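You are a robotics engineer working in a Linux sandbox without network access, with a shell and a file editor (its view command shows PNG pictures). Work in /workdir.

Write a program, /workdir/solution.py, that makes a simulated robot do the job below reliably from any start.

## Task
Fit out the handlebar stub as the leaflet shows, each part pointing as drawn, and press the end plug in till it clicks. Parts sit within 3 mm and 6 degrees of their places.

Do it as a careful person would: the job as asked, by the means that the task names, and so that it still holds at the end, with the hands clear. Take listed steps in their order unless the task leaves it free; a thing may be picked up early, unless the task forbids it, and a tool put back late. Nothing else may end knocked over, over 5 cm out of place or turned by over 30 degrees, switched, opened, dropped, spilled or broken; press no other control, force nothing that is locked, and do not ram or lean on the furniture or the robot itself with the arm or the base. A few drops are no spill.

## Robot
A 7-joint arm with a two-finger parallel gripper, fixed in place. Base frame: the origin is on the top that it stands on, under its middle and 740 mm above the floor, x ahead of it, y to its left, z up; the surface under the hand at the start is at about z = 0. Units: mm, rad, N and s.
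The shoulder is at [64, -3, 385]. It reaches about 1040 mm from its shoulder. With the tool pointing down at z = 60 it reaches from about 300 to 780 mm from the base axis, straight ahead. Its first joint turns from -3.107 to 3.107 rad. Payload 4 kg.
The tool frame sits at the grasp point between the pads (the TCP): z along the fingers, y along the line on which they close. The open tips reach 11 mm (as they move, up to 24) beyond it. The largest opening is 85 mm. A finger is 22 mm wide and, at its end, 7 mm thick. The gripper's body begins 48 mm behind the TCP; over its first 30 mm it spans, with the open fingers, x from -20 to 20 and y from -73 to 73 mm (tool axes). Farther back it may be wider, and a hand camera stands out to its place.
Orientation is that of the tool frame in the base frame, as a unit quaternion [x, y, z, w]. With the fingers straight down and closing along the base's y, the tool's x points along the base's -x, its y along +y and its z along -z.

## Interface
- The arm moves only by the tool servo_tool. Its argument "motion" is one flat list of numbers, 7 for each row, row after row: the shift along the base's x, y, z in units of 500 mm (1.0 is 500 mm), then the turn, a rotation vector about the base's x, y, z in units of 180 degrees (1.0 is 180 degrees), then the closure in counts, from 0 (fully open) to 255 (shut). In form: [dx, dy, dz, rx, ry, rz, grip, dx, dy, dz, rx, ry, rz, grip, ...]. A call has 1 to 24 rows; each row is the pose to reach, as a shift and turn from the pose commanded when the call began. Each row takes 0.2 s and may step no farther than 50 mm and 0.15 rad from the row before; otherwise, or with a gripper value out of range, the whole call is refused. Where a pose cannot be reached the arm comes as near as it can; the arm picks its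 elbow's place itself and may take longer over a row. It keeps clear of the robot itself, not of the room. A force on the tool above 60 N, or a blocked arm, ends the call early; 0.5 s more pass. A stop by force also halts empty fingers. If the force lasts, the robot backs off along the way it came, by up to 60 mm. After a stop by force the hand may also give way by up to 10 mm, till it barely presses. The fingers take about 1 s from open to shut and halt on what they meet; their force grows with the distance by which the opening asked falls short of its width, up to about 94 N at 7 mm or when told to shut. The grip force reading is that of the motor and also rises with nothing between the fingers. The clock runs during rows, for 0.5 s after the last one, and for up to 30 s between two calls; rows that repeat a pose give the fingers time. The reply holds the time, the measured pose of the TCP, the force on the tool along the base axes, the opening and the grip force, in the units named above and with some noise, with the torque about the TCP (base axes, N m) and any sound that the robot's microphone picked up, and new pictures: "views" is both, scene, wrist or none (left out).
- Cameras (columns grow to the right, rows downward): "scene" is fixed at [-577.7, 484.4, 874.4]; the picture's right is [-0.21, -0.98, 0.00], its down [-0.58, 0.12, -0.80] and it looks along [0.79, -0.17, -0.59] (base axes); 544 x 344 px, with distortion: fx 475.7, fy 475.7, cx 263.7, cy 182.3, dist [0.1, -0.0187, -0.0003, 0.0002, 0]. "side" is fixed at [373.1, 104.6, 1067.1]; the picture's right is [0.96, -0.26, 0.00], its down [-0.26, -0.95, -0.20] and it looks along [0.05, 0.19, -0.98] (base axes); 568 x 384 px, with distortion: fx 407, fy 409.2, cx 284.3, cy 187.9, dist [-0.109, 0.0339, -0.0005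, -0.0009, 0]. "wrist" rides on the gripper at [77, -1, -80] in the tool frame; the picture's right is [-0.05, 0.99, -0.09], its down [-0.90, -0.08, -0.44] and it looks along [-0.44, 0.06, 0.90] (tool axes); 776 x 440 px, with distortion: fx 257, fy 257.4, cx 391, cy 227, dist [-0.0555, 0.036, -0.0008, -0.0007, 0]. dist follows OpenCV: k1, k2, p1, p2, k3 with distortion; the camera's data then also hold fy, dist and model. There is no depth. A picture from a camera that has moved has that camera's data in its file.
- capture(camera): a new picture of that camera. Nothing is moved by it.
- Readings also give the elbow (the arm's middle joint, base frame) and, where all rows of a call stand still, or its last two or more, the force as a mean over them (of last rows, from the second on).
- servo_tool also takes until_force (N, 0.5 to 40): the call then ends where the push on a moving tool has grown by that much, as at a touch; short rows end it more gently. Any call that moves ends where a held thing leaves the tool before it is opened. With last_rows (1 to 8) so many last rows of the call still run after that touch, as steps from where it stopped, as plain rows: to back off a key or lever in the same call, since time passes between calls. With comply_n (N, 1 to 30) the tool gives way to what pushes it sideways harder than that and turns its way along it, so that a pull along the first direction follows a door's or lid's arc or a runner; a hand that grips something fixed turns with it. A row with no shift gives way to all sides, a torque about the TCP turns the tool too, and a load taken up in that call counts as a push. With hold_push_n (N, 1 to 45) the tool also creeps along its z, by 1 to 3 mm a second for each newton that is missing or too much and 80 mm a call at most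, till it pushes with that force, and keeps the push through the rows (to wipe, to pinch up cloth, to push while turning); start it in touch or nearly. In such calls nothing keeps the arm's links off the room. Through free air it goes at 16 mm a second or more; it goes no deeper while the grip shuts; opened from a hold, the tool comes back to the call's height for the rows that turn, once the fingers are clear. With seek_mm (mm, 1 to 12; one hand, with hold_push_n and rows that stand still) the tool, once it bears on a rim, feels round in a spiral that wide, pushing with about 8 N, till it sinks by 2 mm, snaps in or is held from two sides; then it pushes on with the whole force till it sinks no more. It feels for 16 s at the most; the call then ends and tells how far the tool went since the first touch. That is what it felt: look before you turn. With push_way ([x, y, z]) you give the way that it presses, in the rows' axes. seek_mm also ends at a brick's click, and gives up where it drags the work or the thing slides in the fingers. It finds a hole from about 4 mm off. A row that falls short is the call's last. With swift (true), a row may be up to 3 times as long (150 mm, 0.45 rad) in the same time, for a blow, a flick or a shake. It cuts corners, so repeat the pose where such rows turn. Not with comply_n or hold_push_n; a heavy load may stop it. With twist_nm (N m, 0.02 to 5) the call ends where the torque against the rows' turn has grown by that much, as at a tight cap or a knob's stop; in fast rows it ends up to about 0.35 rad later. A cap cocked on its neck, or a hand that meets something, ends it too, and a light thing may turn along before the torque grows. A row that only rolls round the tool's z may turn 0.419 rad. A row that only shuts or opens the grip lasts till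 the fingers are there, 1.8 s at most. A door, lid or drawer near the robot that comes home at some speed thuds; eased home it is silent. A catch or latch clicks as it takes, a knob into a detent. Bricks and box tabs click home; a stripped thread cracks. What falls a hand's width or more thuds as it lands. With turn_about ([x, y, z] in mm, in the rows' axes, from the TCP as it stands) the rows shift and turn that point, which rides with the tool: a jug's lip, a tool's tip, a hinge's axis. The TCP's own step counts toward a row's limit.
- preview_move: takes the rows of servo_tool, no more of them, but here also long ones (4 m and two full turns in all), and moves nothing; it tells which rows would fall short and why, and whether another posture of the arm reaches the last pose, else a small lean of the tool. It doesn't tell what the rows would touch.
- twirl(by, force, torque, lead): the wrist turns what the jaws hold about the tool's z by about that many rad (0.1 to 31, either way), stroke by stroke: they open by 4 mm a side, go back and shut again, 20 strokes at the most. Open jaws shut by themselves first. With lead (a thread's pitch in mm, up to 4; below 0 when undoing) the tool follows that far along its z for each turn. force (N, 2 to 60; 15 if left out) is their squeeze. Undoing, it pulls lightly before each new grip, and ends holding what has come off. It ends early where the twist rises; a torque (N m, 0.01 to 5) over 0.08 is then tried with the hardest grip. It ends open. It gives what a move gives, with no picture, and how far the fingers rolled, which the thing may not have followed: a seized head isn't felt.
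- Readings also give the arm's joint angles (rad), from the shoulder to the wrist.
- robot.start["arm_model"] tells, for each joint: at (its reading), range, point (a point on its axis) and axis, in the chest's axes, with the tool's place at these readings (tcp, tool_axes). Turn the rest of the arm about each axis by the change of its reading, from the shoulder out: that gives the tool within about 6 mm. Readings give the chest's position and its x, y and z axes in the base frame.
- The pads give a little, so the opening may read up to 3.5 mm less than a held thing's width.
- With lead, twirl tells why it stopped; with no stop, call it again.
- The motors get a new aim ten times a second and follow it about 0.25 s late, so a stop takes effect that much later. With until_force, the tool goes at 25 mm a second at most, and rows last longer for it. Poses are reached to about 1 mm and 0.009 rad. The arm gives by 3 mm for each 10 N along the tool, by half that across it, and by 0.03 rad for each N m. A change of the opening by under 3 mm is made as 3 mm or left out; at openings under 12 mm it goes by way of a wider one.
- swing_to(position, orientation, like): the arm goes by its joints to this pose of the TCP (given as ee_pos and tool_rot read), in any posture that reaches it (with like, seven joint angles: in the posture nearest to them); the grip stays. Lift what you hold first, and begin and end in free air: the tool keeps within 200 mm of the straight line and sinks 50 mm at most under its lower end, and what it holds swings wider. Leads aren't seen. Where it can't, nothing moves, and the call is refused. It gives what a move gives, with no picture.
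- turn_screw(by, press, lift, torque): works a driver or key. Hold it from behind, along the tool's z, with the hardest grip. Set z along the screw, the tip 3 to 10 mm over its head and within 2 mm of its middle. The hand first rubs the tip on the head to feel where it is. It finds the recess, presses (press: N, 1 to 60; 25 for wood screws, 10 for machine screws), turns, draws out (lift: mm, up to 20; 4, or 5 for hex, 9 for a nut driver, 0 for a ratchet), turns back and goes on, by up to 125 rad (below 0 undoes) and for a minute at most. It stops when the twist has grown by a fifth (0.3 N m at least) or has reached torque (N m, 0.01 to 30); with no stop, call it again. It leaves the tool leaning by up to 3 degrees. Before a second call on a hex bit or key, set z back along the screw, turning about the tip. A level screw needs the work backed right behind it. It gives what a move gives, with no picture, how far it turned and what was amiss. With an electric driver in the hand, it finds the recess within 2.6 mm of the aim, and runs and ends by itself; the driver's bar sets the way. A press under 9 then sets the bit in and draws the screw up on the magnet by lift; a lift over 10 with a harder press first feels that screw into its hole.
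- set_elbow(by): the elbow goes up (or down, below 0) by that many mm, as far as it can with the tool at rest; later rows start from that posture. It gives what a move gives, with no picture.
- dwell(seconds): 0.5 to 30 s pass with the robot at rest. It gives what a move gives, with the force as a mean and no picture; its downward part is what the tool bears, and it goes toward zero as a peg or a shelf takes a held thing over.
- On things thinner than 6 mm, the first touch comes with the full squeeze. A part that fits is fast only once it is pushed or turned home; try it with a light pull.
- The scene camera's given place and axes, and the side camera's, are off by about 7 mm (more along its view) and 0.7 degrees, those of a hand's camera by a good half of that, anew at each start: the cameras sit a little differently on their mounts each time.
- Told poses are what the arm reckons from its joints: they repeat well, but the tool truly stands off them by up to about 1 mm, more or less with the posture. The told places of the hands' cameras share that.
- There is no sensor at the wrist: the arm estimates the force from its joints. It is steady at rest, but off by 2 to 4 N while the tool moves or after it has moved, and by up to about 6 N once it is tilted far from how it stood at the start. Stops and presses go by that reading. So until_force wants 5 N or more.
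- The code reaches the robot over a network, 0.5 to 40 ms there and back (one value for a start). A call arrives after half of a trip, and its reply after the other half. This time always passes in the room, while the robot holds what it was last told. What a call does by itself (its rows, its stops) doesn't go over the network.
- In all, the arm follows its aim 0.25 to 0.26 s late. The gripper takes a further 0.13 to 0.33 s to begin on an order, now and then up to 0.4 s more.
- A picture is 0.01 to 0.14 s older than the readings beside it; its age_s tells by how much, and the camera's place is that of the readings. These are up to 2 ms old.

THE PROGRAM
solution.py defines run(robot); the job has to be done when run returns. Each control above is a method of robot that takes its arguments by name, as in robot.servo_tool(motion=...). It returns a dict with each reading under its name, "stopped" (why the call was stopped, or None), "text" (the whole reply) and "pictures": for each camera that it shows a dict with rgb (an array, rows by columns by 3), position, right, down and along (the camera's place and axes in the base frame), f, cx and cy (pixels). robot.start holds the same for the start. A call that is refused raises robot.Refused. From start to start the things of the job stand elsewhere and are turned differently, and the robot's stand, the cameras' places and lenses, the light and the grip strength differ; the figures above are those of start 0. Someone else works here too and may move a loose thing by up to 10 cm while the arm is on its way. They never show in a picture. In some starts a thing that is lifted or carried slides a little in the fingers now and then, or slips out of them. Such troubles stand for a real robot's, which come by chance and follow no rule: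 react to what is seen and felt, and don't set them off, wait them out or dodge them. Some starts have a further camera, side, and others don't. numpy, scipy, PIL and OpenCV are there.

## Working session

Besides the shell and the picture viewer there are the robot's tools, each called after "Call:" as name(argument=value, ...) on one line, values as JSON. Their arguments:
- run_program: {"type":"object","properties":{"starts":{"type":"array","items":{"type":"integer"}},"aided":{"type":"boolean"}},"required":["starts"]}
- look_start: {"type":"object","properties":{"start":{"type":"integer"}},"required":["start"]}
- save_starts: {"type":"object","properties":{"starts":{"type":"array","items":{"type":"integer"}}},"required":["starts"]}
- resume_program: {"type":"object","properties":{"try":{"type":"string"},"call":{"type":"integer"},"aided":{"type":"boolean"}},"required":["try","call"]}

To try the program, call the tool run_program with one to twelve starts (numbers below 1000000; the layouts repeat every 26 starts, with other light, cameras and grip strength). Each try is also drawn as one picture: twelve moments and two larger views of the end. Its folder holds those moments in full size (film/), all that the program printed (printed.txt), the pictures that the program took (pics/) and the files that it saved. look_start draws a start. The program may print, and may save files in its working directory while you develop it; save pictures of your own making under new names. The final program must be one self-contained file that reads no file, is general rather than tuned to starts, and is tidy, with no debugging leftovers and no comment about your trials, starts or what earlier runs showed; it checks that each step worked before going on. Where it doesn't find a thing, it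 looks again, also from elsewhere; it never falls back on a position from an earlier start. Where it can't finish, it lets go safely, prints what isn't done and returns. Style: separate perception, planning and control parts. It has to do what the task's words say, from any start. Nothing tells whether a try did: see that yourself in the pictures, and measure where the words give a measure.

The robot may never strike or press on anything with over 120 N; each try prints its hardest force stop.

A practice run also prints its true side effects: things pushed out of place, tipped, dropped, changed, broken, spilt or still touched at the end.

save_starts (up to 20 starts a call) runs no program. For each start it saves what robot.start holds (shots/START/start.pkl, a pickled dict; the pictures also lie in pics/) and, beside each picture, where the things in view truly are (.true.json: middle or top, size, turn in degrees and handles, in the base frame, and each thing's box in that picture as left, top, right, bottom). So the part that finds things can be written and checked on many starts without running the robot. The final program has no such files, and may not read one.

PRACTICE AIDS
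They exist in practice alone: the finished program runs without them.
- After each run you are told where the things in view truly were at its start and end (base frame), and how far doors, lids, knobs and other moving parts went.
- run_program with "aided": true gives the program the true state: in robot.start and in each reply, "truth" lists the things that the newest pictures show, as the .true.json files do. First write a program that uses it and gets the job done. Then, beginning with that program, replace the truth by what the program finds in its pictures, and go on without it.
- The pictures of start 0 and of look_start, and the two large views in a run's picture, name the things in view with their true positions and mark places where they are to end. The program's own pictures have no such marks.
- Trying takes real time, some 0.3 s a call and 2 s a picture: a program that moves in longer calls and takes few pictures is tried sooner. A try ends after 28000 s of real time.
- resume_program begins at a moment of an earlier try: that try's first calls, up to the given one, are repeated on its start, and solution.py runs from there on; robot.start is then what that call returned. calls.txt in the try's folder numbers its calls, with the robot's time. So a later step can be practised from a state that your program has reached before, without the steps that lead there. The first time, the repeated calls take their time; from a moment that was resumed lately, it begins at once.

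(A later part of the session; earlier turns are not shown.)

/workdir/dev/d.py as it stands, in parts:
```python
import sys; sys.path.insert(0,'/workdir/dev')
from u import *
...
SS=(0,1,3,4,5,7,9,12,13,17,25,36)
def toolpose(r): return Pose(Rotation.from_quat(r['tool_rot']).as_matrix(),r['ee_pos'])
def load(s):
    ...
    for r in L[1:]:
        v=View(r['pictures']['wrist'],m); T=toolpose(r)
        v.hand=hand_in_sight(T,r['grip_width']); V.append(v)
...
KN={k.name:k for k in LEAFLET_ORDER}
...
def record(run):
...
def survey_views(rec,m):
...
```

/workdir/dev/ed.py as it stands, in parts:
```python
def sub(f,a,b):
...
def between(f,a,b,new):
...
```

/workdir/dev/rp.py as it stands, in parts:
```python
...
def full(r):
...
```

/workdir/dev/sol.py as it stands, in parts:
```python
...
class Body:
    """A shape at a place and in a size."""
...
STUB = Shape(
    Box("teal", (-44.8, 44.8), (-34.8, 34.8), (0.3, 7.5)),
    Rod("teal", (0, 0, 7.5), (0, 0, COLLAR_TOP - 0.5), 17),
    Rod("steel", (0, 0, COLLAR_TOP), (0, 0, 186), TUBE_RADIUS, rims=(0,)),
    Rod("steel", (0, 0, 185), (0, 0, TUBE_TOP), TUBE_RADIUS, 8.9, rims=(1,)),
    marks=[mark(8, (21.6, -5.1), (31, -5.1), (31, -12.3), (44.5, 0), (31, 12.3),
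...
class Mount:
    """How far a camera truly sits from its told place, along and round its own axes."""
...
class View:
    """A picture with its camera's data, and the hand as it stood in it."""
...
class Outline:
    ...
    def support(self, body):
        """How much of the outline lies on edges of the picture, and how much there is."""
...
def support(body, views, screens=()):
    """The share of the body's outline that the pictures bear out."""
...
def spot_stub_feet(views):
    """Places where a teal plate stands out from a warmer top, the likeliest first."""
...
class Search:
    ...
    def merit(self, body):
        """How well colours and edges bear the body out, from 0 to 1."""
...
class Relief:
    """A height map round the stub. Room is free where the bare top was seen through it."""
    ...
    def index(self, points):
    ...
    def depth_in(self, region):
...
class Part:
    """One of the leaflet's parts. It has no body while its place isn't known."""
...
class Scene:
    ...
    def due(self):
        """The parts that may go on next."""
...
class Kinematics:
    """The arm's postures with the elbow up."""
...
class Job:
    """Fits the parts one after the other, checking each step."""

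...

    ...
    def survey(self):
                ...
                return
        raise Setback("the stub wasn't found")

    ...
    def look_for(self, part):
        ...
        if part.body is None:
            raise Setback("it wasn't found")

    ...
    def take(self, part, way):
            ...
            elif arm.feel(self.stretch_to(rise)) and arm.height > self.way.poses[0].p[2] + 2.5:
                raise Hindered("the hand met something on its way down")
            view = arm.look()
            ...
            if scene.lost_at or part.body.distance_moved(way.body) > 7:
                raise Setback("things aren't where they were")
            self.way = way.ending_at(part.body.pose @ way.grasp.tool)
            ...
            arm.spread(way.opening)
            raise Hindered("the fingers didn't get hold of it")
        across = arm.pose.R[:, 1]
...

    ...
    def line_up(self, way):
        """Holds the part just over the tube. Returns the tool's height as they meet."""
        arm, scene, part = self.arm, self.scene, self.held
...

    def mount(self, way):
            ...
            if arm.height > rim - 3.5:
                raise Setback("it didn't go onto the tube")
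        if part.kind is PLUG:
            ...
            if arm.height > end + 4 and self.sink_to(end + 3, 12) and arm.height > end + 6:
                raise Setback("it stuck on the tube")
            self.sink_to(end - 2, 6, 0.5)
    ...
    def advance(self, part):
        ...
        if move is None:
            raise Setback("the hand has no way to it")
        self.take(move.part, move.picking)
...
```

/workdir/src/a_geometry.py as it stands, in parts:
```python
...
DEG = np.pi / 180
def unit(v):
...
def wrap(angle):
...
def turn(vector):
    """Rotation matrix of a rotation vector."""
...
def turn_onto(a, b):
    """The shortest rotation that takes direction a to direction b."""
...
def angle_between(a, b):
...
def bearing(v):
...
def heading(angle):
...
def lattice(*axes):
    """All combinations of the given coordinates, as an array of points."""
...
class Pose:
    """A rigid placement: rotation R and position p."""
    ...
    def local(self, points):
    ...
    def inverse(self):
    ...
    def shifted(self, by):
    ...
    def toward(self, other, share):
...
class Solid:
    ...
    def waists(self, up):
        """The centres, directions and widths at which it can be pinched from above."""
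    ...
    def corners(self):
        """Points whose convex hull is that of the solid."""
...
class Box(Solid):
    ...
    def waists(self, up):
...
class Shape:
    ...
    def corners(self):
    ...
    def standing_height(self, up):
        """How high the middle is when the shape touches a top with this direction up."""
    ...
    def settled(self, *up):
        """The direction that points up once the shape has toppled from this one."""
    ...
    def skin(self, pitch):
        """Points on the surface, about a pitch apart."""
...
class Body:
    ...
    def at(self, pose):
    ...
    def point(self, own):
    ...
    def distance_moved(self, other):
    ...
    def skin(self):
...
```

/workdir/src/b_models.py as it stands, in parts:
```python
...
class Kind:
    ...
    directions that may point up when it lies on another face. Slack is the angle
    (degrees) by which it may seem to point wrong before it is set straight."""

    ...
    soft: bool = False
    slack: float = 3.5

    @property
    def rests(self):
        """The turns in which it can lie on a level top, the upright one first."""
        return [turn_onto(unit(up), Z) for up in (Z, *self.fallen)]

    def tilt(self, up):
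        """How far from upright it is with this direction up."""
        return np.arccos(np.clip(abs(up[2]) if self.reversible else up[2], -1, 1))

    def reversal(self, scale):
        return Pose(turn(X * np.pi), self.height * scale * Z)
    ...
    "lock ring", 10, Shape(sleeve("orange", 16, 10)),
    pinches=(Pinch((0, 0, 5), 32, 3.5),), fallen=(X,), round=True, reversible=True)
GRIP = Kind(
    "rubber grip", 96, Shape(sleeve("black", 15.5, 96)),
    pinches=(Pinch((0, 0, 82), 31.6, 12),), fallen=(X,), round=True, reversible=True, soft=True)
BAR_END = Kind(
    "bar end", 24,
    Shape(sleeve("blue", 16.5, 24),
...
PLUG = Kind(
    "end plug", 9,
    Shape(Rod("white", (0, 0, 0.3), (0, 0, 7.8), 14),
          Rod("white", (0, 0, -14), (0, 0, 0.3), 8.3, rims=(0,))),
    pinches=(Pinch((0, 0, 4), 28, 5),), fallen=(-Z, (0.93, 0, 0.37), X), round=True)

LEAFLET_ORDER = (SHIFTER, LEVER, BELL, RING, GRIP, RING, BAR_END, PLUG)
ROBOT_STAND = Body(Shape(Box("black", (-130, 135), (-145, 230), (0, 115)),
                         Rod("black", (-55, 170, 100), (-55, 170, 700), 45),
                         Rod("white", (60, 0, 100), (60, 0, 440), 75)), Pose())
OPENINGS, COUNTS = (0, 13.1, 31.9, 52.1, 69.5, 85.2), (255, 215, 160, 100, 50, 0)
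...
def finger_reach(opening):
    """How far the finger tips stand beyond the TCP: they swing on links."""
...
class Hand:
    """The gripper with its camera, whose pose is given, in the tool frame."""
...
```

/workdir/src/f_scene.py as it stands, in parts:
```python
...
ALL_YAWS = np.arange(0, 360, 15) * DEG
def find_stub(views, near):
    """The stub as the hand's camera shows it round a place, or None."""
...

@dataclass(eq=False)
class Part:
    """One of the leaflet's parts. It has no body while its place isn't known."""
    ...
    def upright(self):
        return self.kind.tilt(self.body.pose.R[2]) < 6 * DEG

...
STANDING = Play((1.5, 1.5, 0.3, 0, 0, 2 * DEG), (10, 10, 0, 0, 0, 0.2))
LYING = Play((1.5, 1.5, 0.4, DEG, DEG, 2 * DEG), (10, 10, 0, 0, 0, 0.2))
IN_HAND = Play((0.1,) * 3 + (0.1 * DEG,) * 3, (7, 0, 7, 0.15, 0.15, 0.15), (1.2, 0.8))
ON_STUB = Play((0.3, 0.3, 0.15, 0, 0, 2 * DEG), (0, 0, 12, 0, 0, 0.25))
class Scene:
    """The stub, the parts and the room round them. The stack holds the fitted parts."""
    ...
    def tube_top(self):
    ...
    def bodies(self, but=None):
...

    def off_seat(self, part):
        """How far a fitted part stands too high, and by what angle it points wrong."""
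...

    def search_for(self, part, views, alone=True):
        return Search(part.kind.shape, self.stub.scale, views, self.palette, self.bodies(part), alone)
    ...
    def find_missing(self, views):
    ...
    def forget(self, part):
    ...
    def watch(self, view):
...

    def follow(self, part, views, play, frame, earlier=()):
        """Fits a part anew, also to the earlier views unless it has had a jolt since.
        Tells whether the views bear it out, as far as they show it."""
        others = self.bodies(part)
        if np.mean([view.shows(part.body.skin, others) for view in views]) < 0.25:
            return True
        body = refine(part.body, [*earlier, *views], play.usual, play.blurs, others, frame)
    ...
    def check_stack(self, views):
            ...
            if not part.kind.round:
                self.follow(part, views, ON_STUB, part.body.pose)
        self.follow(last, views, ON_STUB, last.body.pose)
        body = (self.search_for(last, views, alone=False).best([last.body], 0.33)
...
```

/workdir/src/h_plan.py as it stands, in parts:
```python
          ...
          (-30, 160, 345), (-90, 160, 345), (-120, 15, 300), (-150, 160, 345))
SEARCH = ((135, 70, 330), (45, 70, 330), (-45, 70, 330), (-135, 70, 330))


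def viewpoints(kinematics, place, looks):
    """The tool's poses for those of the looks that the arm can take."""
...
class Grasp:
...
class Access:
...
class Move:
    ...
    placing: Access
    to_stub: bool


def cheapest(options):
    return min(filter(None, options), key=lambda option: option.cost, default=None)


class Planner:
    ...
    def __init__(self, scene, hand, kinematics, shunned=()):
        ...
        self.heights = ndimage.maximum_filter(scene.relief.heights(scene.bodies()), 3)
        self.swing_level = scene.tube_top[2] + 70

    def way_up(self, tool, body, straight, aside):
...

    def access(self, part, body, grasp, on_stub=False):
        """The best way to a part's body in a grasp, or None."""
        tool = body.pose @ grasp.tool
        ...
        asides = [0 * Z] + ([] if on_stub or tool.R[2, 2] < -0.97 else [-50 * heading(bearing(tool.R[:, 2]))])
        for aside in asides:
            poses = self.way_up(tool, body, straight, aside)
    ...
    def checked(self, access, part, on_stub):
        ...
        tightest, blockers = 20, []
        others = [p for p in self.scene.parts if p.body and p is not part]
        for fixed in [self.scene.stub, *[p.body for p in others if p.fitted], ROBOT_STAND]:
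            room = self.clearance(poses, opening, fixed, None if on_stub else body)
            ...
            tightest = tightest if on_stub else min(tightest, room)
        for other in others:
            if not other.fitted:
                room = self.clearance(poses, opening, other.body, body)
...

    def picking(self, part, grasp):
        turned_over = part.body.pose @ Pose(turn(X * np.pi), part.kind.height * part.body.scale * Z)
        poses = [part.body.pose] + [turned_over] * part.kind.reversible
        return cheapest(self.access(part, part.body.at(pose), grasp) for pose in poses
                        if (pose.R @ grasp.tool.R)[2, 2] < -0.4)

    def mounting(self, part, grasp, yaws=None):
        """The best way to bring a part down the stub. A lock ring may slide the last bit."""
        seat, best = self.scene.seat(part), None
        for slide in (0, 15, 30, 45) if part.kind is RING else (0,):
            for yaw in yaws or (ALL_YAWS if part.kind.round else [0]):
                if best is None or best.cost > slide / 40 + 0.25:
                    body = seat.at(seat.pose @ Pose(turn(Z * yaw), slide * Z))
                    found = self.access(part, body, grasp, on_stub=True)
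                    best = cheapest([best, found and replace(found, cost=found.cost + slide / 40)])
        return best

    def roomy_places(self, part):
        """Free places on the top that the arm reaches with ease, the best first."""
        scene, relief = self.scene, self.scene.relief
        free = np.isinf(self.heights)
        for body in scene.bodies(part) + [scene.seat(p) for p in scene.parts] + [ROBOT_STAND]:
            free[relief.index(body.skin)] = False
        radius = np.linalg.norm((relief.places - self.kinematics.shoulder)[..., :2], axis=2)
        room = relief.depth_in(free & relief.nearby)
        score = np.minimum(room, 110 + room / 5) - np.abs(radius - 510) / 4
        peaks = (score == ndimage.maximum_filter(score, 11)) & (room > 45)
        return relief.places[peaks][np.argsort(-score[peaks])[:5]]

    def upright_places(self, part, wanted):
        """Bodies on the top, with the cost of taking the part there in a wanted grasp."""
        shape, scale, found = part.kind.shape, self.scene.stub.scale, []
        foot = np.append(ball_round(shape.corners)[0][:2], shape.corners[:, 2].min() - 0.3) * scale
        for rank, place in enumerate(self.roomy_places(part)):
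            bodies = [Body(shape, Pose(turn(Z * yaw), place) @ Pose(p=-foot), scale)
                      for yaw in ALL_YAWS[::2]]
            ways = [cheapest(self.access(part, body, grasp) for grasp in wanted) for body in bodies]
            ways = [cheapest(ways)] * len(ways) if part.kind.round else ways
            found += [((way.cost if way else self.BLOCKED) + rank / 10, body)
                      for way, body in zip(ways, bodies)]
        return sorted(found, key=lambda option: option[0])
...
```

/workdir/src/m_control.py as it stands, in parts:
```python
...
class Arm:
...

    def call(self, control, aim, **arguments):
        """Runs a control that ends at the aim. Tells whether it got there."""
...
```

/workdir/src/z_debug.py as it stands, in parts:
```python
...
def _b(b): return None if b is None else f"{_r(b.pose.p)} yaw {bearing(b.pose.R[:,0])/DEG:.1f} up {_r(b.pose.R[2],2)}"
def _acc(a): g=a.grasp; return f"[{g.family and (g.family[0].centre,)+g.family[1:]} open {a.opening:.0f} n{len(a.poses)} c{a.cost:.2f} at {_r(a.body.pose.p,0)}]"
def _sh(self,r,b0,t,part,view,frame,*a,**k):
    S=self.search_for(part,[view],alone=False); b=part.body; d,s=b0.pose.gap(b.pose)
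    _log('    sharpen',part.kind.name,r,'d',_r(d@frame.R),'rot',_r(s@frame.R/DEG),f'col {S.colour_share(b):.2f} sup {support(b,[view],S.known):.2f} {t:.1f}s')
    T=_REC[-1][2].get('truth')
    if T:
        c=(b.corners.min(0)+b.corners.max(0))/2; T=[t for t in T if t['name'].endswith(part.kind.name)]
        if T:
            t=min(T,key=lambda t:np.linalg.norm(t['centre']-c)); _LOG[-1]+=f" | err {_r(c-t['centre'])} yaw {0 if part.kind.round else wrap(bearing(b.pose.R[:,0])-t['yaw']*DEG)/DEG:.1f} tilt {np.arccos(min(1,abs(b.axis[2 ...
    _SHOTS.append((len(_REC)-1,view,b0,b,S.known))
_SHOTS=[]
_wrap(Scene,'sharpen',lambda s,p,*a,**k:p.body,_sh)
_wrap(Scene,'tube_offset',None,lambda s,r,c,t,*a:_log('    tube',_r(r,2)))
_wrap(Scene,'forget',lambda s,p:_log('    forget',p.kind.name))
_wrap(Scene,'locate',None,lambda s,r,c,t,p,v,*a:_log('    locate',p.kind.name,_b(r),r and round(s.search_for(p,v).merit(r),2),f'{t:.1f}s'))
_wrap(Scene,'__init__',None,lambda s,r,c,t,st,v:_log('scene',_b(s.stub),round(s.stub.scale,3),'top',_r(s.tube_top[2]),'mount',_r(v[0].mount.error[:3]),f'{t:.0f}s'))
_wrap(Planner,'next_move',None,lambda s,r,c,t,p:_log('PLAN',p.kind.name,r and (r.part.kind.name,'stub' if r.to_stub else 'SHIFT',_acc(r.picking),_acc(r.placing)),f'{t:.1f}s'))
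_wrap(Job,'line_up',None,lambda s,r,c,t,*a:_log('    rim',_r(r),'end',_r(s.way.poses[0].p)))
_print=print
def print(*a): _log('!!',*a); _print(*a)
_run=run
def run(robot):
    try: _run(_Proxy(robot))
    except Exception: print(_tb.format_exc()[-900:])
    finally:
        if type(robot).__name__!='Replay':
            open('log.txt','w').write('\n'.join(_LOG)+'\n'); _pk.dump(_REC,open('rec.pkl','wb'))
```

```bash
cd /workdir && cat > /tmp/e2.py <<'EOF'
import sys; sys.path.insert(0,'/workdir/dev')
from ed import *
f='h_plan.py'
sub(f,'''(-135, 70, 330))
''','''(-135, 70, 330))
INSPECTION = ((150, 80, 305), (30, 80, 305), (-90, 80, 305))
STRAIGHT_DOWN = ((90, 0, 305), (-90, 0, 305), (0, 0, 305))
''')
sub(f,'''@dataclass(eq=False)
class Access:''','''def fallen_grasps(kind, body):
    """All grasps of a part that lies on another face."""
    up, floor, found = body.pose.R[2], body.corners[:, 2].min(), []
    for centre, across, width in (w for solid in kind.shape.solids for w in solid.waists(up)):
        if abs(across @ up) < 0.15 and 8 < width < 60:
            cost = np.linalg.norm(centre - kind.shape.middle) / 40
            centre, width = body.point(centre), width * body.scale
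            for side, lean in lattice((-90, 90), range(-55, 46, 5)).reshape(-1, 2):
                tool = body.pose.inverse() @ pinching_pose(
                    centre, width, min(centre[2] - floor - 0.8, 8),
                    bearing(body.pose.R @ across) + side * DEG, lean * DEG)
                if kind.reversible and tool.R[2, 2] > 0:
                    tool = kind.reversal(body.scale) @ tool
                found.append(Grasp(tool, width, cost + abs(lean) / 100, (*centre, side)))
    return found


@dataclass(frozen=True)
class Release:
    """How a part is let go over the origin of a level top, and how it then comes to lie."""

    held: Pose
    lying: Pose
    cost: float


def best_release(kind, scale, grasp, hand):
    """The release that leaves a part most nearly upright after the shortest fall."""
    shape, away, best = kind.shape, -grasp.tool.R[:, 2], None
    middle, axis = shape.middle * scale, unit(np.cross(away, Z))
    pieces = [(middle - grasp.tool(piece.corners), distance) for spare in (0, 9)
              for piece, distance in hand.pieces(round(grasp.width + spare))]
    for tilt in np.arange(0, angle_between(away, Z) + DEG, 5 * DEG):
        held = turn(axis * tilt)
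        height = max(shape.standing_height(held[2]) * scale + 0.3,
                     *[(arms @ held[2]).max() + distance for arms, distance in pieces])
        fall = height - shape.standing_height(held[2]) * scale
        if best is None or best.cost > 0.3 + fall / 4:
            rest = max((shape.settled(*turn(axis * (tilt + doubt))[2].round(2)) for doubt in (0, 10 * DEG)),
                       key=kind.tilt) if tilt else Z
            rest = Z if rest[2] > 0.99 else rest
            low = shape.standing_height(rest) * scale + 0.3
            best = cheapest([best, Release(
                Pose(held, height * Z) @ Pose(p=-middle),
                Pose(turn_onto(held @ rest, Z) @ held, low * Z) @ Pose(p=-middle),
                0.3 * (tilt > 0) + fall / 4 + (height - low) / 12 + 4 * kind.tilt(rest))])
    return best


@dataclass(eq=False)
class Access:''')
sub(f,'''    def access(self, part, body, grasp, on_stub=False):
        """The best way to a part's body in a grasp, or None."""''','''    def access(self, part, body, grasp, on_stub=False, aslant=False):
        """The best way to a part's body in a grasp, or None. A leaning hand comes from
        above if it can, or rather along its fingers if it is to come aslant."""''')
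sub(f,'''        for aside in asides:''','''        for aside in asides[::-1] if aslant else asides:''')
sub(f,'''        others = [p for p in self.scene.parts if p.body and p is not part]
        for fixed in [self.scene.stub, *[p.body for p in others if p.fitted], ROBOT_STAND]:''','''        for fixed in [self.scene.stub, *[p.body for p in self.scene.stack if p is not part], ROBOT_STAND]:''')
sub(f,'''        for other in others:
            if not other.fitted:''','''        for other in self.scene.loose:
            if other is not part:''')
between(f,'    def picking(self, part, grasp):',None,'''    def picking(self, part, grasp):
        """The best way to a loose part, the grasp's own cost included."""
        body = part.body
        poses = [body.pose] + [body.pose @ part.kind.reversal(body.scale)] * part.kind.reversible
        way = cheapest(self.access(part, body.at(pose), grasp) for pose in poses
                       if (pose.R @ grasp.tool.R)[2, 2] < -0.4)
        return way and replace(way, cost=way.cost + grasp.cost)

    def mounting(self, part, grasp, yaws=None):
        """The best way to bring a part down the stub. Where the hand has no room, the
        part slides the last bit."""
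        seat, best = self.scene.seat(part), None
        for slide, cost in part.kind.slides:
            for yaw in yaws or (ALL_YAWS if part.kind.round else [0]):
                if best is None or best.cost > cost + 0.25:
                    body = seat.at(seat.pose @ Pose(turn(Z * yaw), slide * Z))
                    found = self.access(part, body, grasp, on_stub=True)
                    best = cheapest([best, found and replace(found, cost=found.cost + cost)])
        return best

    def mounting_grasps(self, part):
        """The grasps in which a part can be mounted, each with its way, the best first."""
        ways, found = {}, []
        for grasp in grasps_of(part.kind, self.scale):
            if all(grasp.cost < other.cost + way.cost + 0.5 for other, way in found):
                if grasp.family not in ways:
                    ways[grasp.family] = self.mounting(part, grasp)
                if ways[grasp.family]:
                    found.append((grasp, ways[grasp.family]))
        return sorted(found, key=lambda option: option[0].cost + option[1].cost)

    def release(self, part, grasp):
        return best_release(part.kind, self.scale, grasp, self.hand)

    def righting_grasps(self, part, body):
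        """The grasps of a fallen part, first those in which it can best be stood up."""
        return sorted((replace(grasp, cost=grasp.cost + self.release(part, grasp).cost)
                       for grasp in fallen_grasps(part.kind, body)), key=lambda grasp: grasp.cost)

    def roomy_places(self, part):
        """Free places on the top that the arm reaches with ease, the best first."""
        scene, relief = self.scene, self.scene.relief
        free = np.isinf(self.heights)
        for body in scene.bodies(part) + [scene.seat(p) for p in scene.parts] + [ROBOT_STAND]:
            free[relief.index(body.skin)] = False
        radius = np.linalg.norm((relief.places - self.kinematics.shoulder)[..., :2], axis=2)
        room = relief.depth_in(free & relief.nearby)
        score = np.minimum(room, 110 + room / 5) - np.abs(radius - 510) / 4
        peaks = (score == ndimage.maximum_filter(score, 11)) & (room > 45)
        return relief.places[peaks][np.argsort(-score[peaks])[:5]]

    def sites(self, part, lying):
        """Level frames on the top for a part that will lie so, each with the cost of
        taking it from there as the next move needs, the best first."""
        body, wanted, found = part.body.at(lying), {}, []
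        upright = part.kind.stands(lying)
        for grasp in ([g for g, _ in self.mounting_grasps(part)] if upright
                      else self.righting_grasps(part, body)):
            wanted.setdefault(grasp.family, grasp)
        for rank, place in enumerate(self.roomy_places(part)):
            frames = [Pose(turn(Z * yaw), place) for yaw in ALL_YAWS[::2]]
            ways = [cheapest(self.access(part, body.at(frame @ lying), grasp)
                             for grasp in list(wanted.values())[:2]) for frame in frames]
            ways = [cheapest(ways)] * len(ways) if part.kind.round and upright else ways
            found += [((way.cost if way else self.BLOCKED) + rank / 10, frame)
                      for way, frame in zip(ways, frames)]
        return sorted(found, key=lambda option: option[0])

    def setting_down(self, part, grasp):
        """The best way to put a held part on the top, or None."""
        release, best = self.release(part, grasp), None
        key = (part, *release.lying.R.round(1).ravel())
        if key not in self.known_sites:
            self.known_sites[key] = self.sites(part, release.lying)
        for cost, frame in self.known_sites[key]:
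            if best is None or cost < best.cost:
                way = self.access(part, part.body.at(frame @ release.held), grasp,
                                  aslant=not part.kind.stands(release.held))
                if way and not way.blockers:
                    best = cheapest([best, replace(way, cost=way.cost + cost)])
        return best

    def shifting(self, part, waiting=()):
        """A move that brings a part to a better place or stands it up, or first shifts
        one that is in its way."""
        pickings = []
        for grasp in (grasps_of(part.kind, self.scale) if part.upright
                      else self.righting_grasps(part, part.body)):
            if sum(way.cost < grasp.cost + 0.2 for way in pickings) < 6:
                way = self.picking(part, grasp)
                if way and not set(way.blockers) & set(waiting):
                    pickings.append(way)
        pickings.sort(key=lambda way: way.cost)
        moves = [Move(part, way, self.setting_down(part, way.grasp), to_stub=False)
                 for way in [way for way in pickings if not way.blockers][:8]]
        best = cheapest(move for move in moves if move.placing)
        for blocker in dict.fromkeys(p for way in pickings for p in way.blockers):
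            best = best or self.shifting(blocker, (*waiting, part))
        return best

    def straightening(self, part):
        """A move that turns a fitted part toward its seat and brings it down, or None."""
        yaw = self.scene.yaw_on_stub(part.body)
        yaw -= 0 if part.kind.round else np.clip(yaw, -40 * DEG, 40 * DEG)
        for grasp in grasps_of(part.kind, self.scale):
            picking = self.access(part, part.body, grasp, on_stub=True)
            placing = picking and self.mounting(part, grasp, [yaw])
            if placing and not picking.blockers + placing.blockers:
                return Move(part, picking, placing, to_stub=True)
        return None

    def next_move(self, parts):
        """The move that brings one of these like parts nearer to being fitted, or None."""
        options, best = self.mounting_grasps(parts[0]), None
        if not options:
            return None
        if options[0][1].blockers:
            return self.shifting(options[0][1].blockers[0])
        for grasp, placing in options:
            for part in parts:
                if part.upright and not placing.blockers and (not best or grasp.cost + placing.cost < best.cost):
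                    picking = self.picking(part, grasp)
                    if picking and not picking.blockers:
                        best = cheapest([best, Move(part, picking, placing, to_stub=True)])
        for part in parts:
            best = best or self.shifting(part)
        return best
''')
sub(f,'''    to_stub: bool

''','''    to_stub: bool

    @property
    def cost(self):
        return self.picking.cost + self.placing.cost

''')
sub(f,'''        self.swing_level = scene.tube_top[2] + 70
''','''        self.scale, self.swing_level = scene.stub.scale, scene.tube_top[2] + 70
        self.known_sites = {}
''')
sub('b_models.py','''    def reversal(self, scale):''','''    def stands(self, pose):
        return self.tilt(pose.R[2]) < 4 * DEG

    def reversal(self, scale):''')
sub('b_models.py','''    slack: float = 3.5
''','''    slack: float = 3.5
    slides: tuple = ((0, 0), (5, 0.6), (12, 1.2), (25, 2))
''')
sub('b_models.py','''before it is set straight."""''','''before it is set straight. Slides are
    the heights over its seat at which it may be let go, with their costs."""''')
sub('b_models.py','''fallen=(X,), round=True, reversible=True)
GRIP''','''fallen=(X,), round=True, reversible=True,
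    slides=((0, 0), (15, 0.4), (30, 0.75), (45, 1.1)))
GRIP''')
sub('b_models.py','''(0.93, 0, 0.37), X), round=True)''','''(0.93, 0, 0.37), X), round=True,
    slides=((4, 0),))''')
sub('f_scene.py','self.kind.tilt(self.body.pose.R[2]) < 6 * DEG','self.kind.stands(self.body.pose)')
between('f_scene.py','    def off_seat(self, part):','    def search_for','''    def yaw_on_stub(self, body):
        return bearing(body.pose.R[:, 0] @ self.stub.pose.R)

    def sits_well(self, part):
        """Whether a fitted part points as drawn and is down. A plug is down at its click."""
        down = part.kind is PLUG or part.body.pose.p[2] < self.seat(part).pose.p[2] + 4
        return down and (part.kind.round or abs(self.yaw_on_stub(part.body)) < part.kind.slack * DEG)

''')
EOF
python /tmp/e2.py; cat > src/p_job.py <<'EOF'


# =============================================================================
# The job
# =============================================================================

MOST_STEPS = 24
MOST_CORRECTIONS = 5
MOST_OFFERS = 5


@dataclass
class Hold:
    """A part in the fingers, the way by which it was taken, and how often it may still
    be offered to the tube before it is set down and taken anew."""

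    part: Part
    grasp: Grasp
    source: Access
    offers: int


class Job:
    """Fits the parts one after the other, checking each step."""

    def __init__(self, robot):
        self.arm = Arm(robot)
        self.scene = self.hand = None
        self.way = self.hold = None
        self.stack_checked, self.clicked = True, False
        self.shunned, self.corrected = [], []

    @property
    def planner(self):
        return Planner(self.scene, self.hand, self.arm.kinematics, self.shunned)

    # Looking round

    def views_from(self, poses):
        self.arm.spread(OPENINGS[-1])
        views = []
        for pose in poses:
            try:
                self.arm.swing(pose)
                views.append(self.arm.look())
            except Hindered:
                continue
        return views

    def survey(self):
        arm, kinematics = self.arm, self.arm.kinematics
        spots = spot_stub_feet([View(p, Mount()) for p in arm.reading["pictures"].values()])
        ahead = [520 * heading(bearing(arm.pose.p) + a * DEG) for a in (0, -35, 35, -70, 70)]
        for place in [*spots[:3], *ahead]:
            views = self.views_from(viewpoints(kinematics, place, FIRST_LOOKS))
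            stub = find_stub(views, place) if views else None
            if stub:
                views = self.views_from(viewpoints(kinematics, stub.pose.p, SURVEY)) or views
                self.scene = Scene(stub, views)
                self.hand = Hand(views[0].hand.pose.inverse() @ views[0].pose)
                return
        raise Setback("the stub wasn't found")

    def look_round(self, place):
        planner = self.planner
        poses = [pose for pose in viewpoints(self.arm.kinematics, place, SEARCH)
                 if planner.over_relief([pose.shifted(-40 * Z)], OPENINGS[-1])]
        views = self.views_from(poses)
        if views:
            self.scene.find_missing(views)

    def look_for(self, parts):
        """Looks for what has left its place, and farther round if none of the parts is
        known. Returns those that are."""
        scene = self.scene
        while scene.lost_at:
            place = scene.lost_at.pop()
            if scene.missing:
                self.look_round(place)
        for offset in [0 * Z] + [230 * heading(a * DEG) for a in range(0, 360, 60)]:
            if not any(part.body for part in parts):
                self.look_round(scene.stub.pose.p + offset)
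        if not any(part.body for part in parts):
            raise Setback("it wasn't found")
        return [part for part in parts if part.body]

    def check_stack(self):
        views = self.views_from(viewpoints(self.arm.kinematics, self.scene.stub.pose.p, INSPECTION))
        if not views:
            raise Setback("the stub couldn't be looked at")
        self.scene.check_stack(views)
        self.stack_checked = True

    # Moving along a planned way

    def enter(self, way):
        self.arm.swing(way.poses[-1])
        self.way = way

    def stretch_to(self, rise):
        poses = self.way.poses
        return self.way.stretch(self.arm.height, min(poses[0].p[2] + rise, poses[-1].p[2]))

    def sink_to(self, height, force=10, step=4):
        """Goes straight down. Tells whether it ended early at a touch."""
        return self.arm.feel([self.arm.aim.shifted((height - self.arm.aim.p[2]) * Z)], force, step)

    def withdraw(self):
        if self.way:
            way = self.way.passing(self.arm.pose)
            self.arm.move(way.stretch(self.arm.height, way.poses[-1].p[2]), 15)
            self.way = None

    # Taking, carrying and letting go

    def approach(self, part, way):
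        """Brings the open fingers round a part, looking at it on the way down."""
        arm, scene, views = self.arm, self.scene, []
        part.body = way.body
        play = ON_STUB if part in scene.stack else STANDING if part.upright else LYING
        self.enter(way)
        arm.spread(way.opening)
        for rise in (200, 100, 40, 0):
            if rise >= 100 and play is not ON_STUB:
                arm.move(self.stretch_to(rise))
            elif arm.feel(self.stretch_to(rise)) and arm.height > self.way.poses[0].p[2] + 2.5:
                raise Hindered("the hand met something on its way down")
            view, before = arm.look(), part.body
            if rise >= 100:
                scene.watch(view)
            if part.body and not scene.follow(part, [view], play, earlier=views) and play is not ON_STUB:
                scene.forget(part)
            if scene.lost_at or part.body.distance_moved(way.body) > 7:
                raise Setback("things aren't where they were")
            views = [view] if part.body.distance_moved(before) > 3 else [*views, view]
            self.way = way.ending_at(part.body.pose @ way.grasp.tool)
        if arm.pose.distance(self.way.poses[0], 0) > 2:
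            arm.feel(self.way.poses[:1])

    def take(self, move):
        arm, part, way = self.arm, move.part, move.picking
        self.approach(part, way)
        squeeze = (1.5 if move.to_stub else 4) if part.kind.soft else 7
        if not arm.grip(way.grasp.width, squeeze, part.kind.soft):
            arm.spread(way.opening)
            raise Hindered("the fingers didn't get hold of it")
        across = arm.pose.R[:, 1]
        centred = part.body.pose.shifted(across * (across @ (arm.pose.p - self.way.poses[0].p)))
        self.hold = Hold(part, replace(way.grasp, tool=centred.inverse() @ arm.pose), way,
                         MOST_OFFERS * move.to_stub)

    def track_held(self):
        part = self.hold.part
        part.body = part.body.at(self.arm.pose @ self.hold.grasp.tool.inverse())
        return part

    def check_held(self, view):
        """Sees how the part sits in the fingers. Tells whether it was made out."""
        part, tool = self.track_held(), self.arm.pose
        seen = self.scene.follow(part, [view], IN_HAND, tool @ Pose(p=14 * Z))
        self.hold.grasp = replace(self.hold.grasp, tool=part.body.pose.inverse() @ tool)
        return seen

    def keep_to(self, way, offset=0):
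        """Fits the way to the grasp as it now is, unless that needs a new plan."""
        tool = way.body.pose @ self.hold.grasp.tool
        if tool.distance(way.poses[0], 100) > 7:
            raise Setback("it slid in the fingers")
        self.way = way.ending_at(tool.shifted(offset))

    def let_go(self):
        part, self.hold = self.track_held(), None
        self.arm.spread(self.way.opening)
        return part

    def set_down(self, way):
        """Puts the held part on the top by a planned way, else back where it was."""
        arm, hold = self.arm, self.hold
        self.enter(way or hold.source)
        sure = way and self.check_held(arm.look())
        if sure:
            self.keep_to(way)
        arm.move(self.stretch_to(100))
        early = arm.feel(self.stretch_to(3)) or arm.feel(self.stretch_to(-1), 6, 0.5)
        sure = sure and not (early and arm.height > self.way.poses[0].p[2] + 3)
        part = self.let_go()
        if not (sure and part.upright):
            self.scene.forget(part)

    # Fitting

    def confirm_hold(self, view):
        if not self.check_held(view):
            self.hold.offers = 0
            raise Setback("it isn't in the fingers as it was taken")

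    def line_up(self, way):
        """Holds the part just over the tube. Returns the tool's height as they meet."""
        arm, scene = self.arm, self.scene
        rim = scene.tube_top[2] - way.body.corners[:, 2].min()
        self.enter(way)
        for gap in (35, 5):
            arm.move(self.stretch_to(rim + gap), 12)
            view = arm.look()
            self.confirm_hold(view)
            self.keep_to(way, scene.tube_offset(view))
        arm.move(self.stretch_to(rim + 4), 3)
        return self.way.poses[0].p[2] + rim

    def thread_on(self, rim):
        arm, part = self.arm, self.hold.part
        force = 15 if part.kind is PLUG else 9
        if self.sink_to(rim - 8, force, 0.8) and arm.height > rim - 3.5:
            arm.press(force, 3, seek_mm=4)
        self.confirm_hold(arm.look())
        tube_end = part.body.pose.local(self.scene.tube_top)
        depth = self.scene.tube_top[2] - part.body.corners[:, 2].min()
        if depth < 3.5 or np.hypot(*tube_end[:2]) > 6 or part.body.axis[2] < np.cos(6 * DEG):
            raise Setback("it didn't go onto the tube")

    def lower(self, body):
        """Brings the held part down the tube to the body's height, and lets it go."""
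        arm, end = self.arm, body.pose(self.hold.grasp.tool.p)[2]
        if arm.height > end + 4 and self.sink_to(end + 3, 12) and arm.height > end + 20:
            raise Setback("it stuck on the tube")
        self.sink_to(end - 0.5, 6, 0.5)
        self.leave_on_stub(self.let_go())

    def leave_on_stub(self, part):
        if part not in self.scene.stack:
            self.scene.stack.append(part)
        part.body, self.stack_checked = self.scene.seat(part), False

    def mount(self, way):
        self.hold.offers -= 1
        self.thread_on(self.line_up(way))
        self.lower(way.body)

    def straighten(self, way):
        """Turns the held part round the tube to where the way leads."""
        start, grasp = self.track_held().body.pose, self.hold.grasp
        end = Pose(way.body.pose.R, np.append(way.body.pose.p[:2], start.p[2] + 1))
        self.arm.feel([start.toward(end, share) @ grasp.tool for share in np.linspace(0.2, 1, 5)], 12)
        self.way = way
        self.lower(way.body)

    def carry_out(self, move):
        if move.part in self.scene.stack:
            self.corrected.append(move.part)
            self.stack_checked = False
            self.take(move)
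            self.straighten(move.placing)
        else:
            self.take(move)
            self.withdraw()
            (self.mount if move.to_stub else self.set_down)(move.placing)

    def deliver(self):
        """Goes on with a part that is still held after a setback."""
        hold, planner = self.hold, self.planner
        way = planner.mounting(hold.part, hold.grasp) if hold.offers else None
        if way and not way.blockers:
            self.mount(way)
        else:
            hold.offers = 0
            self.set_down(planner.setting_down(hold.part, hold.grasp))

    def press_plug(self):
        """Presses on the plug's cap with the tips of the shut fingers."""
        arm, plug = self.arm, self.scene.stack[-1]
        above = viewpoints(arm.kinematics, self.scene.stub.pose.p, STRAIGHT_DOWN)[0]
        home = Pose(above.R, self.scene.seat(plug).point(8 * Z) + finger_reach(0) * Z)
        self.enter(Access(plug.body, None, 0, [home, above], 0, []))
        arm.spread(0)
        self.stack_checked = False
        self.sink_to(home.p[2] + 16)
        self.sink_to(home.p[2] - 2, 8, 1)
        for force in (25, 45):
            if not arm.clicked:
                arm.press(force, 8)
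        while not arm.clicked and arm.load < 52 and arm.height > home.p[2] - 3 and not arm.reading["stopped"]:
            arm.servo([arm.aim.shifted(-1.5 * Z)] * 2)
        if not arm.clicked:
            raise Setback("the plug didn't click")

    # The order of things

    def recover(self):
        """Takes note of a part that has slipped out, and brings the hand up."""
        if self.hold and not self.arm.gripping:
            part, self.hold = self.track_held(), None
            over_tube = np.hypot(*(part.body.pose.p - self.scene.tube_top)[:2]) < 8
            if part in self.scene.stack or over_tube and part in self.scene.due:
                self.leave_on_stub(part)
            else:
                self.scene.forget(part)
                self.stack_checked = not self.scene.stack
            if self.way:
                self.arm.spread(self.way.opening)
        self.withdraw()

    def correction(self):
        """The move that sets the lowest crooked part straight, or None."""
        moves = (self.planner.straightening(part) for part in self.scene.stack
                 if not self.scene.sits_well(part) and self.corrected.count(part) < MOST_CORRECTIONS)
        return next(filter(None, moves), None)

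    def step(self, count):
        """Does the next thing toward having so many parts fitted. Tells whether they are."""
        scene = self.scene
        self.recover()
        if self.hold:
            self.deliver()
            return False
        if not self.stack_checked:
            self.check_stack()
        move = self.correction()
        if not move and len(scene.stack) < count:
            parts = self.look_for(scene.due)
            move = self.planner.next_move(parts)
            if not move:
                self.shunned.clear()
                scene.forget(parts[0])
                raise Setback("the hand has no way to it")
        if move:
            self.carry_out(move)
        elif count == len(LEAFLET_ORDER) and not self.arm.clicked:
            self.press_plug()
        else:
            return True
        return False

    def fit(self, count):
        self.shunned.clear()
        self.arm.heard = ""
        for _ in range(MOST_STEPS):
            try:
                if self.step(count):
                    return
            except Setback as setback:
                print(f"Step {count}, {LEAFLET_ORDER[count - 1].name}: {setback}.")
                if isinstance(setback, Hindered) and self.way:
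                    self.shunned.append(self.way.poses[0])
        raise Setback("too many tries failed")

    def run(self):
        self.survey()
        for count in range(len(LEAFLET_ORDER)):
            self.fit(count + 1)


def run(robot):
    Job(robot).run()
EOF
cat > /tmp/e3.py <<'EOF'
import sys; sys.path.insert(0,'/workdir/dev')
from ed import *
sub('f_scene.py','def follow(self, part, views, play, frame, earlier=()):','def follow(self, part, views, play, frame=None, earlier=()):')
sub('f_scene.py','''        others = self.bodies(part)
        if np.mean''','''        others = self.bodies(part)
        frame = frame or Pose(p=part.body.pose.p if part in self.stack else part.body.middle)
        if np.mean''')
sub('f_scene.py','self.follow(part, views, ON_STUB, part.body.pose)','self.follow(part, views, ON_STUB)')
sub('f_scene.py','self.follow(last, views, ON_STUB, last.body.pose)','self.follow(last, views, ON_STUB)')
sub('m_control.py','''    def call(self, control''','''    @property
    def load(self):
        return self.reading["wrist_force"][2]

    @property
    def clicked(self):
        return "snap" in self.heard or "click" in self.heard

    def call(self, control''')
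between('z_debug.py','def _acc(a)','_print=print','''def _acc(a):
    g=a.grasp; f=g.family; R=a.poses[0].R
    d=((f[0].centre,)+f[1:]) if f and isinstance(f[0],Pinch) else f"{_r(g.tool((0,0,14)),0)} w{g.width:.0f} lean {np.arccos(-R[2,2])/DEG*np.sign(-R[2,0]):.0f}"
    return f"[{d} open {a.opening:.0f} n{len(a.poses)} c{a.cost:.2f} at {_r(a.body.pose.p,0)} tilt {np.arccos(np.clip(a.body.axis[2],-1,1))/DEG:.0f}]"
def _err(part,b):
    T=[t for t in next((r[2]['truth'] for r in _REC[::-1] if not isinstance(r[2],str) and r[2].get('truth')),[]) if t['name'].endswith(part.kind.name)]
    if not T or b is None: return ''
    c=(b.corners.min(0)+b.corners.max(0))/2; t=min(T,key=lambda t:np.linalg.norm(t['centre']-c))
    return f" | err {_r(c-t['centre'])} yaw {0 if part.kind.round else wrap(bearing(b.pose.R[:,0])-t['yaw']*DEG)/DEG:.1f} tilt {np.arccos(np.clip(b.axis[2],-1,1))/DEG:.0f}/{t.get('tilt')}"
def _sh(self,r,b0,t,part,views,play,frame=None,**k):
    known=self.bodies(part); b=part.body; d,s=b0.pose.gap(b.pose); R=frame.R if frame else np.eye(3)
    _log('    follow',{STANDING:'top',LYING:'lying',IN_HAND:'hand',ON_STUB:'stub'}[play],part.kind.name,'' if r else 'LOST','d',_r(d@R),'rot',_r(s@R/DEG),f'sup {support(b0,views,known):.2f}>{support(b,views,known):.2f}',
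         f"off {b.pose.p[2]-self.seat(part).pose.p[2]:.1f} {self.yaw_on_stub(b)/DEG:.1f} merit {self.search_for(part,views,False).merit(b):.2f}" if play is ON_STUB else '',_err(part,b))
    _SHOTS.append((len(_REC)-1,views[-1],b0,b,known))
_SHOTS=[]
def _mv(s,r,c,t,p): _log('PLAN',*((r.part.kind.name,'stub' if r.to_stub else 'SHIFT',_acc(r.picking),_acc(r.placing)) if r else ['NONE']),f'{t:.1f}s')
_wrap(Scene,'follow',lambda s,p,*a,**k:p.body,_sh)
_wrap(Scene,'tube_offset',None,lambda s,r,c,t,*a:_log('    tube',_r(r,2)))
_wrap(Scene,'forget',lambda s,p:_log('    forget',p.kind.name))
_wrap(Scene,'locate',None,lambda s,r,c,t,p,v,*a:_log('    locate',p.kind.name,_b(r),r and round(s.search_for(p,v).merit(r),2),f'{t:.1f}s',_err(p,r)))
_wrap(Scene,'locate_on_stub',None,lambda s,r,c,t,p,v,*a:_log('    locate on stub',p.kind.name,_b(r),f'{t:.1f}s',_err(p,r)))
_wrap(Scene,'__init__',None,lambda s,r,c,t,st,v:_log('scene',_b(s.stub),round(s.stub.scale,3),'top',_r(s.tube_top[2]),'mount',_r(v[0].mount.error[:3]),f'{t:.0f}s'))
_wrap(Planner,'next_move',None,_mv)
_wrap(Planner,'straightening',lambda s,p:_log('STRAIGHTEN',p.kind.name),_mv)
_wrap(Job,'line_up',None,lambda s,r,c,t,*a:_log('    rim',_r(r),'end',_r(s.way.poses[0].p)))
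_wrap(Job,'set_down',lambda s,w:_log('    set_down',w and _acc(w)))
''')
EOF
python /tmp/e3.py; ./build.sh; cd dev && python - <<'EOF'
from d import *
rng=np.random.default_rng(0)
for k in dict.fromkeys(LEAFLET_ORDER):
    t=time.time(); R=[]
    for u in unit(rng.normal(size=(150,3))):
        r=k.shape.settled(*u)
        if k.round: r=np.array([np.hypot(r[0],r[1]),0,r[2]])
        for q in R:
            if angle_between(q[0],r)<0.12: q[1]+=1; break
        else: R.append([r,1])
    print(k.name,k.shape.skin(2).mean(0).round(1),k.shape.middle.round(1),[(q[0].round(2).tolist(),q[1]) for q in sorted(R,key=lambda q:-q[1])],round(time.time()-t,1))
EOF
```

```text
gear shifter [-23.3  -1.1   7.1] [-26.2  -0.6   7.1] [([0.0, 0.0, -1.0], 49), ([0.01, -0.0, 1.0], 48), ([0.01, 1.0, -0.0], 26), ([0.01, -1.0, 0.0], 18), ([0.01, -0.91, 0.42], 1), ([0.01, 0.69, 0.72], 1), ([0.01, -0.9, -0.44], 1), ([0.01, -0.32, 0.95], 1), ([0.01, 0.94, 0.33], 1), ([0.01, -0.62, 0.79], 1), ([-0.97, -0.23, 0.0], 1), ([0.01, 0.9, 0.44], 1), ([0.01, 0.89, -0.46], 1)] 0.6
brake lever [25.5  0.  25.8] [29.6 -0.  24.8] [([-0.16, 0.99, -0.01], 52), ([-0.16, -0.99, -0.01], 50), ([-0.01, -0.0, 1.0], 22), ([-1.0, 0.0, 0.07], 6), ([0.28, -0.91, -0.31], 3), ([0.76, -0.0, -0.65], 3), ([0.57, 0.64, -0.52], 2), ([-0.12, 0.67, 0.73], 1), ([0.16, 0.96, -0.23], 1), ([-0.14, -0.83, 0.53], 1), ([0.75, -0.13, -0.65], 1), ([0.04, 0.99, -0.15], 1), ([0.75, 0.15, -0.65], 1), ([-0.88, -0.47, 0.03], 1), ([0.26, 0.92, -0.3], 1), ([-0.99, -0.13, 0.06], 1), ([0.66, 0.47, -0.59], 1), ([0.41, 0.82, -0.4], 1), ([-0.67, -0.75, 0.01], 1)] 0.7
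bell [  0.  -17.8  15.1] [  0.  -23.4  18.1] [([-0.56, 0.35, 0.75], 17), ([-0.0, 0.41, 0.91], 17), ([0.18, -0.58, -0.79], 16), ([-0.99, 0.01, 0.13], 15), ([-0.11, -0.59, -0.8], 11), ([0.0, 0.03, 1.0], 11), ([0.6, 0.31, 0.74], 8), ([-0.99, -0.11, 0.01], 6), ([-0.89, -0.29, -0.37], 5), ([0.99, -0.01, 0.11], 5), ([0.88, -0.29, -0.37], 4), ([-0.26, -0.57, -0.78], 4), ([-0.85, 0.22, 0.48], 4), ([0.92, 0.16, 0.37], 4), ([-0.35, 0.45, 0.82], 3), ([-0.53, -0.5, -0.69], 3), ([-0.73, -0.4, -0.56], 3), ([0.6, -0.47, -0.64], 2), ([0.81, 0.24, 0.53], 2), ([-0.14, 0.92, 0.38], 2), ([0.99, -0.1, 0.01], 1), ([0.24, 0.47, 0.85], 1), ([0.38, 0.45, 0.81], 1), ([-0.85, 0.42, 0.31], 1), ([-0.98, -0.16, -0.11], 1), ([-0.84, -0.21, -0.5], 1), ([0.75, -0.39, -0.53], 1), ([-0.91, 0.17, 0.38], 1)] 0.6
lock ring [-0. -0.  5.] [ 0. -0.  5.] [([0.0, 0.0, -1.0], 60), ([0.0, 0.0, 1.0], 49), ([1.0, 0.0, 0.0], 40), ([0.13, 0.0, 0.99], 1)] 0.6
rubber grip [ 0. -0. 48.] [ 0.  0. 48.] [([1.0, 0.0, -0.0], 144), ([0.0, 0.0, 1.0], 4), ([0.0, 0.0, -1.0], 2)] 0.6
bar end [40.3 -0.  12. ] [49.6  0.  12. ] [([-0.0, -0.0, -1.0], 31), ([-0.05, -1.0, 0.0], 30), ([-0.01, -0.05, 1.0], 18), ([-0.05, 1.0, 0.0], 18), ([-0.07, 0.52, -0.85], 5), ([-0.08, 0.79, -0.61], 4), ([-0.07, -0.97, -0.22], 4), ([-0.06, 0.99, 0.15], 4), ([-0.08, -0.91, 0.4], 4), ([-0.07, 0.97, -0.23], 3), ([-0.07, -0.52, -0.85], 3), ([-0.07, 0.57, 0.82], 3), ([-0.04, -0.3, 0.95], 3), ([-0.08, -0.67, -0.74], 2), ([-0.08, 0.84, 0.54], 2), ([-0.03, 0.16, 0.99], 2), ([-0.08, 0.93, 0.35], 2), ([-0.08, -0.89, -0.44], 2), ([-0.06, -0.99, 0.15], 2), ([-0.05, 0.4, -0.92], 2), ([-0.08, 0.93, -0.36], 2), ([-0.04, -0.26, -0.96], 2), ([1.0, -0.0, 0.0], 1), ([-0.06, -0.49, 0.87], 1)] 0.6
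end plug [ 0. -0.  0.] [-0.   0.  -0.2] [([0.93, 0.0, 0.37], 98), ([0.0, 0.0, -1.0], 37), ([0.0, 0.0, 1.0], 12), ([1.0, 0.0, 0.09], 2), ([0.78, 0.0, 0.63], 1)] 0.6
```

```bash
cd /workdir/dev && cat > sc.py <<'EOF'
"""cached scenes"""
from d import *
import os
def save_scene(name,sc,start,cam):
    os.makedirs('/workdir/dev/sc',exist_ok=True)
    pickle.dump(dict(stub=(sc.stub.pose.R,sc.stub.pose.p,sc.stub.scale),parts=[(p.kind.name,p.body and (p.body.pose.R,p.body.pose.p)) for p in sc.parts],free=np.packbits(sc.relief.free),foot=sc.relief.places[90,90],start={k:v for k,v in start.items() if k!='pictures'},cam=(cam.R,cam.p)),open(f'/workdir/dev/sc/{name}.pkl','wb'))
def load_scene(name):
    D=pickle.load(open(f'/workdir/dev/sc/{name}.pkl','rb')); sc=Scene.__new__(Scene); s=D['stub'][2]
    sc.stub=Body(STUB,Pose(*D['stub'][:2]),s); sc.parts=[Part(KN[n],b and Body(KN[n].shape,Pose(*b),s)) for n,b in D['parts']]; sc.stack=[]; sc.lost_at=[]
    sc.relief=Relief(D['foot']); sc.relief.free=np.unpackbits(D['free'])[:sc.relief.free.size].reshape(sc.relief.free.shape)>0
    return sc,Hand(Pose(*D['cam'])),Kinematics(D['start'])
def names(): return sorted((os.path.basename(f)[:-4] for f in glob.glob('/workdir/dev/sc/*.pkl')),key=int)
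if __name__=='__main__':
    if len(sys.argv)==1:
        for s in SS:
            L,V,c=load(s); sc=Scene(find_stub(V[7:8],c),V); save_scene(s,sc,L[0],toolpose(L[1]).inverse()@V[0].pose)
    for s in sys.argv[1:]:
        import rp
        rec=record(s); m=Mount(); A,V=survey_views(rec,m); st=rp.full(rec[0][2])
        c=spot_stub_feet([View(p,Mount()) for p in st['pictures'].values()])[0]
        sc=Scene(find_stub(A,c),V); save_scene(s,sc,st,V[0].hand.pose.inverse()@V[0].pose)
EOF
cat > t11.py <<'EOF'
from sc import *
from sol import _acc
for s in sys.argv[1:] or names():
    sc,hand,kin=load_scene(s); out=[]; T=time.time()
    for kind in LEAFLET_ORDER:
        part=sc.due[0]
        for k in range(5):
            P=Planner(sc,hand,kin); mv=P.next_move([p for p in sc.due if p.body])
            if mv is None: out.append(f'NO PLAN {kind.name} {len(P.mounting_grasps(part))}'); break
            if os.environ.get('V'): print(mv.part.kind.name,_acc(mv.picking),_acc(mv.placing))
            if not mv.to_stub: mv.part.body=mv.placing.body; out.append('shift '+mv.part.kind.name.split()[-1])
            else:
                part=mv.part; sl=round(mv.placing.body.pose.p[2]-sc.seat(part).pose.p[2]); out.append(f"{kind.name.split()[-1]}:{mv.picking.grasp.family[1]}"+(f'/s{sl}' if sl and kind is not PLUG else '')); break
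        else: out.append('LOOP')
        part.body=sc.seat(part); sc.stack.append(part)
    print(s,sc.stub.pose.p.round()[:2],round(bearing(sc.stub.pose.R[:,0])/DEG),', '.join(out),round(time.time()-T),flush=True)
EOF
python sc.py && python t11.py
```

```text
Traceback (most recent call last):
  File "/workdir/dev/t11.py", line 16, in <module>
    print(s,sc.stub.pose.p.round()[:2],round(bearing(sc.stub.pose.R[:,0])/DEG),', '.join(out),round(time.time()-T),flush=True)
    ~~~~~^^^^^^^^^^^^^^^^^^^^^^^^^^^^^^^^^^^^^^^^^^^^^^^^^^^^^^^^^^^^^^^^^^^^^^^^^^^^^^^^^^^^^^^^^^^^^^^^^^^^^^^^^^^^^^^^^^^^^
TypeError: print() got an unexpected keyword argument 'flush'
```

```bash
cd /workdir/dev && echo "from builtins import print" >> d.py && python t11.py
```

```text
0 [371. 320.] 6 shifter:25, lever:-10, shift bell, shift bell, shift bell, shift bell, shift bell, LOOP, ring:45, grip:0, ring:0, end:0, plug:10 29
1 [546. 241.] 2 shift shifter, shifter:25, lever:-10, shift bell, bell:45, ring:45, grip:0, ring:0, end:0, plug:0 20
3 [453. 263.] 2 NO PLAN gear shifter 5, lever:5, bell:-15/s25, ring:45, grip:0, ring:0, end:0, plug:0 15
4 [458. 278.] 4 shift lever, shifter:25, lever:-10, bell:30, ring:45, grip:5, ring:0, end:-5, plug:0 15
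5 [346. 261.] -3 shifter:25, lever:-20, bell:45, ring:45, grip:5, ring:0, end:5, plug:0 13
7 [ 275. -290.] -84 shift shifter, shifter:45, lever:-10, shift bell, bell:45, ring:45, grip:5, ring:0, end:0, plug:20 25
9 [491. 184.] -1 shift grip, shifter:25, lever:-10, bell:45, ring:40, grip:0, ring:10, end:0, plug:0 15
12 [410. 493.] 43 shifter:25, lever:10, shift bell, bell:45, ring:45, grip:20, ring:0, shift end, end:0, plug:0 18
13 [202. 558.] 44 shifter:25, lever:0, shift bell, bell:45, ring:45, grip:0, ring:0, end:-5, plug:0 14
17 [519. 256.] -3 shifter:25, lever:-10, bell:-15/s5, ring:40, grip:0, ring:5, end:5, plug:5 15
25 [319. 282.] 2 shift shifter, shifter:25, lever:-5, bell:45, ring:45, grip:0, ring:25, end:0, plug:0 19
36 [405. 302.] 4 shifter:45, lever:0, bell:30, ring:45, grip:0, ring:0, end:0, plug:0 14
```

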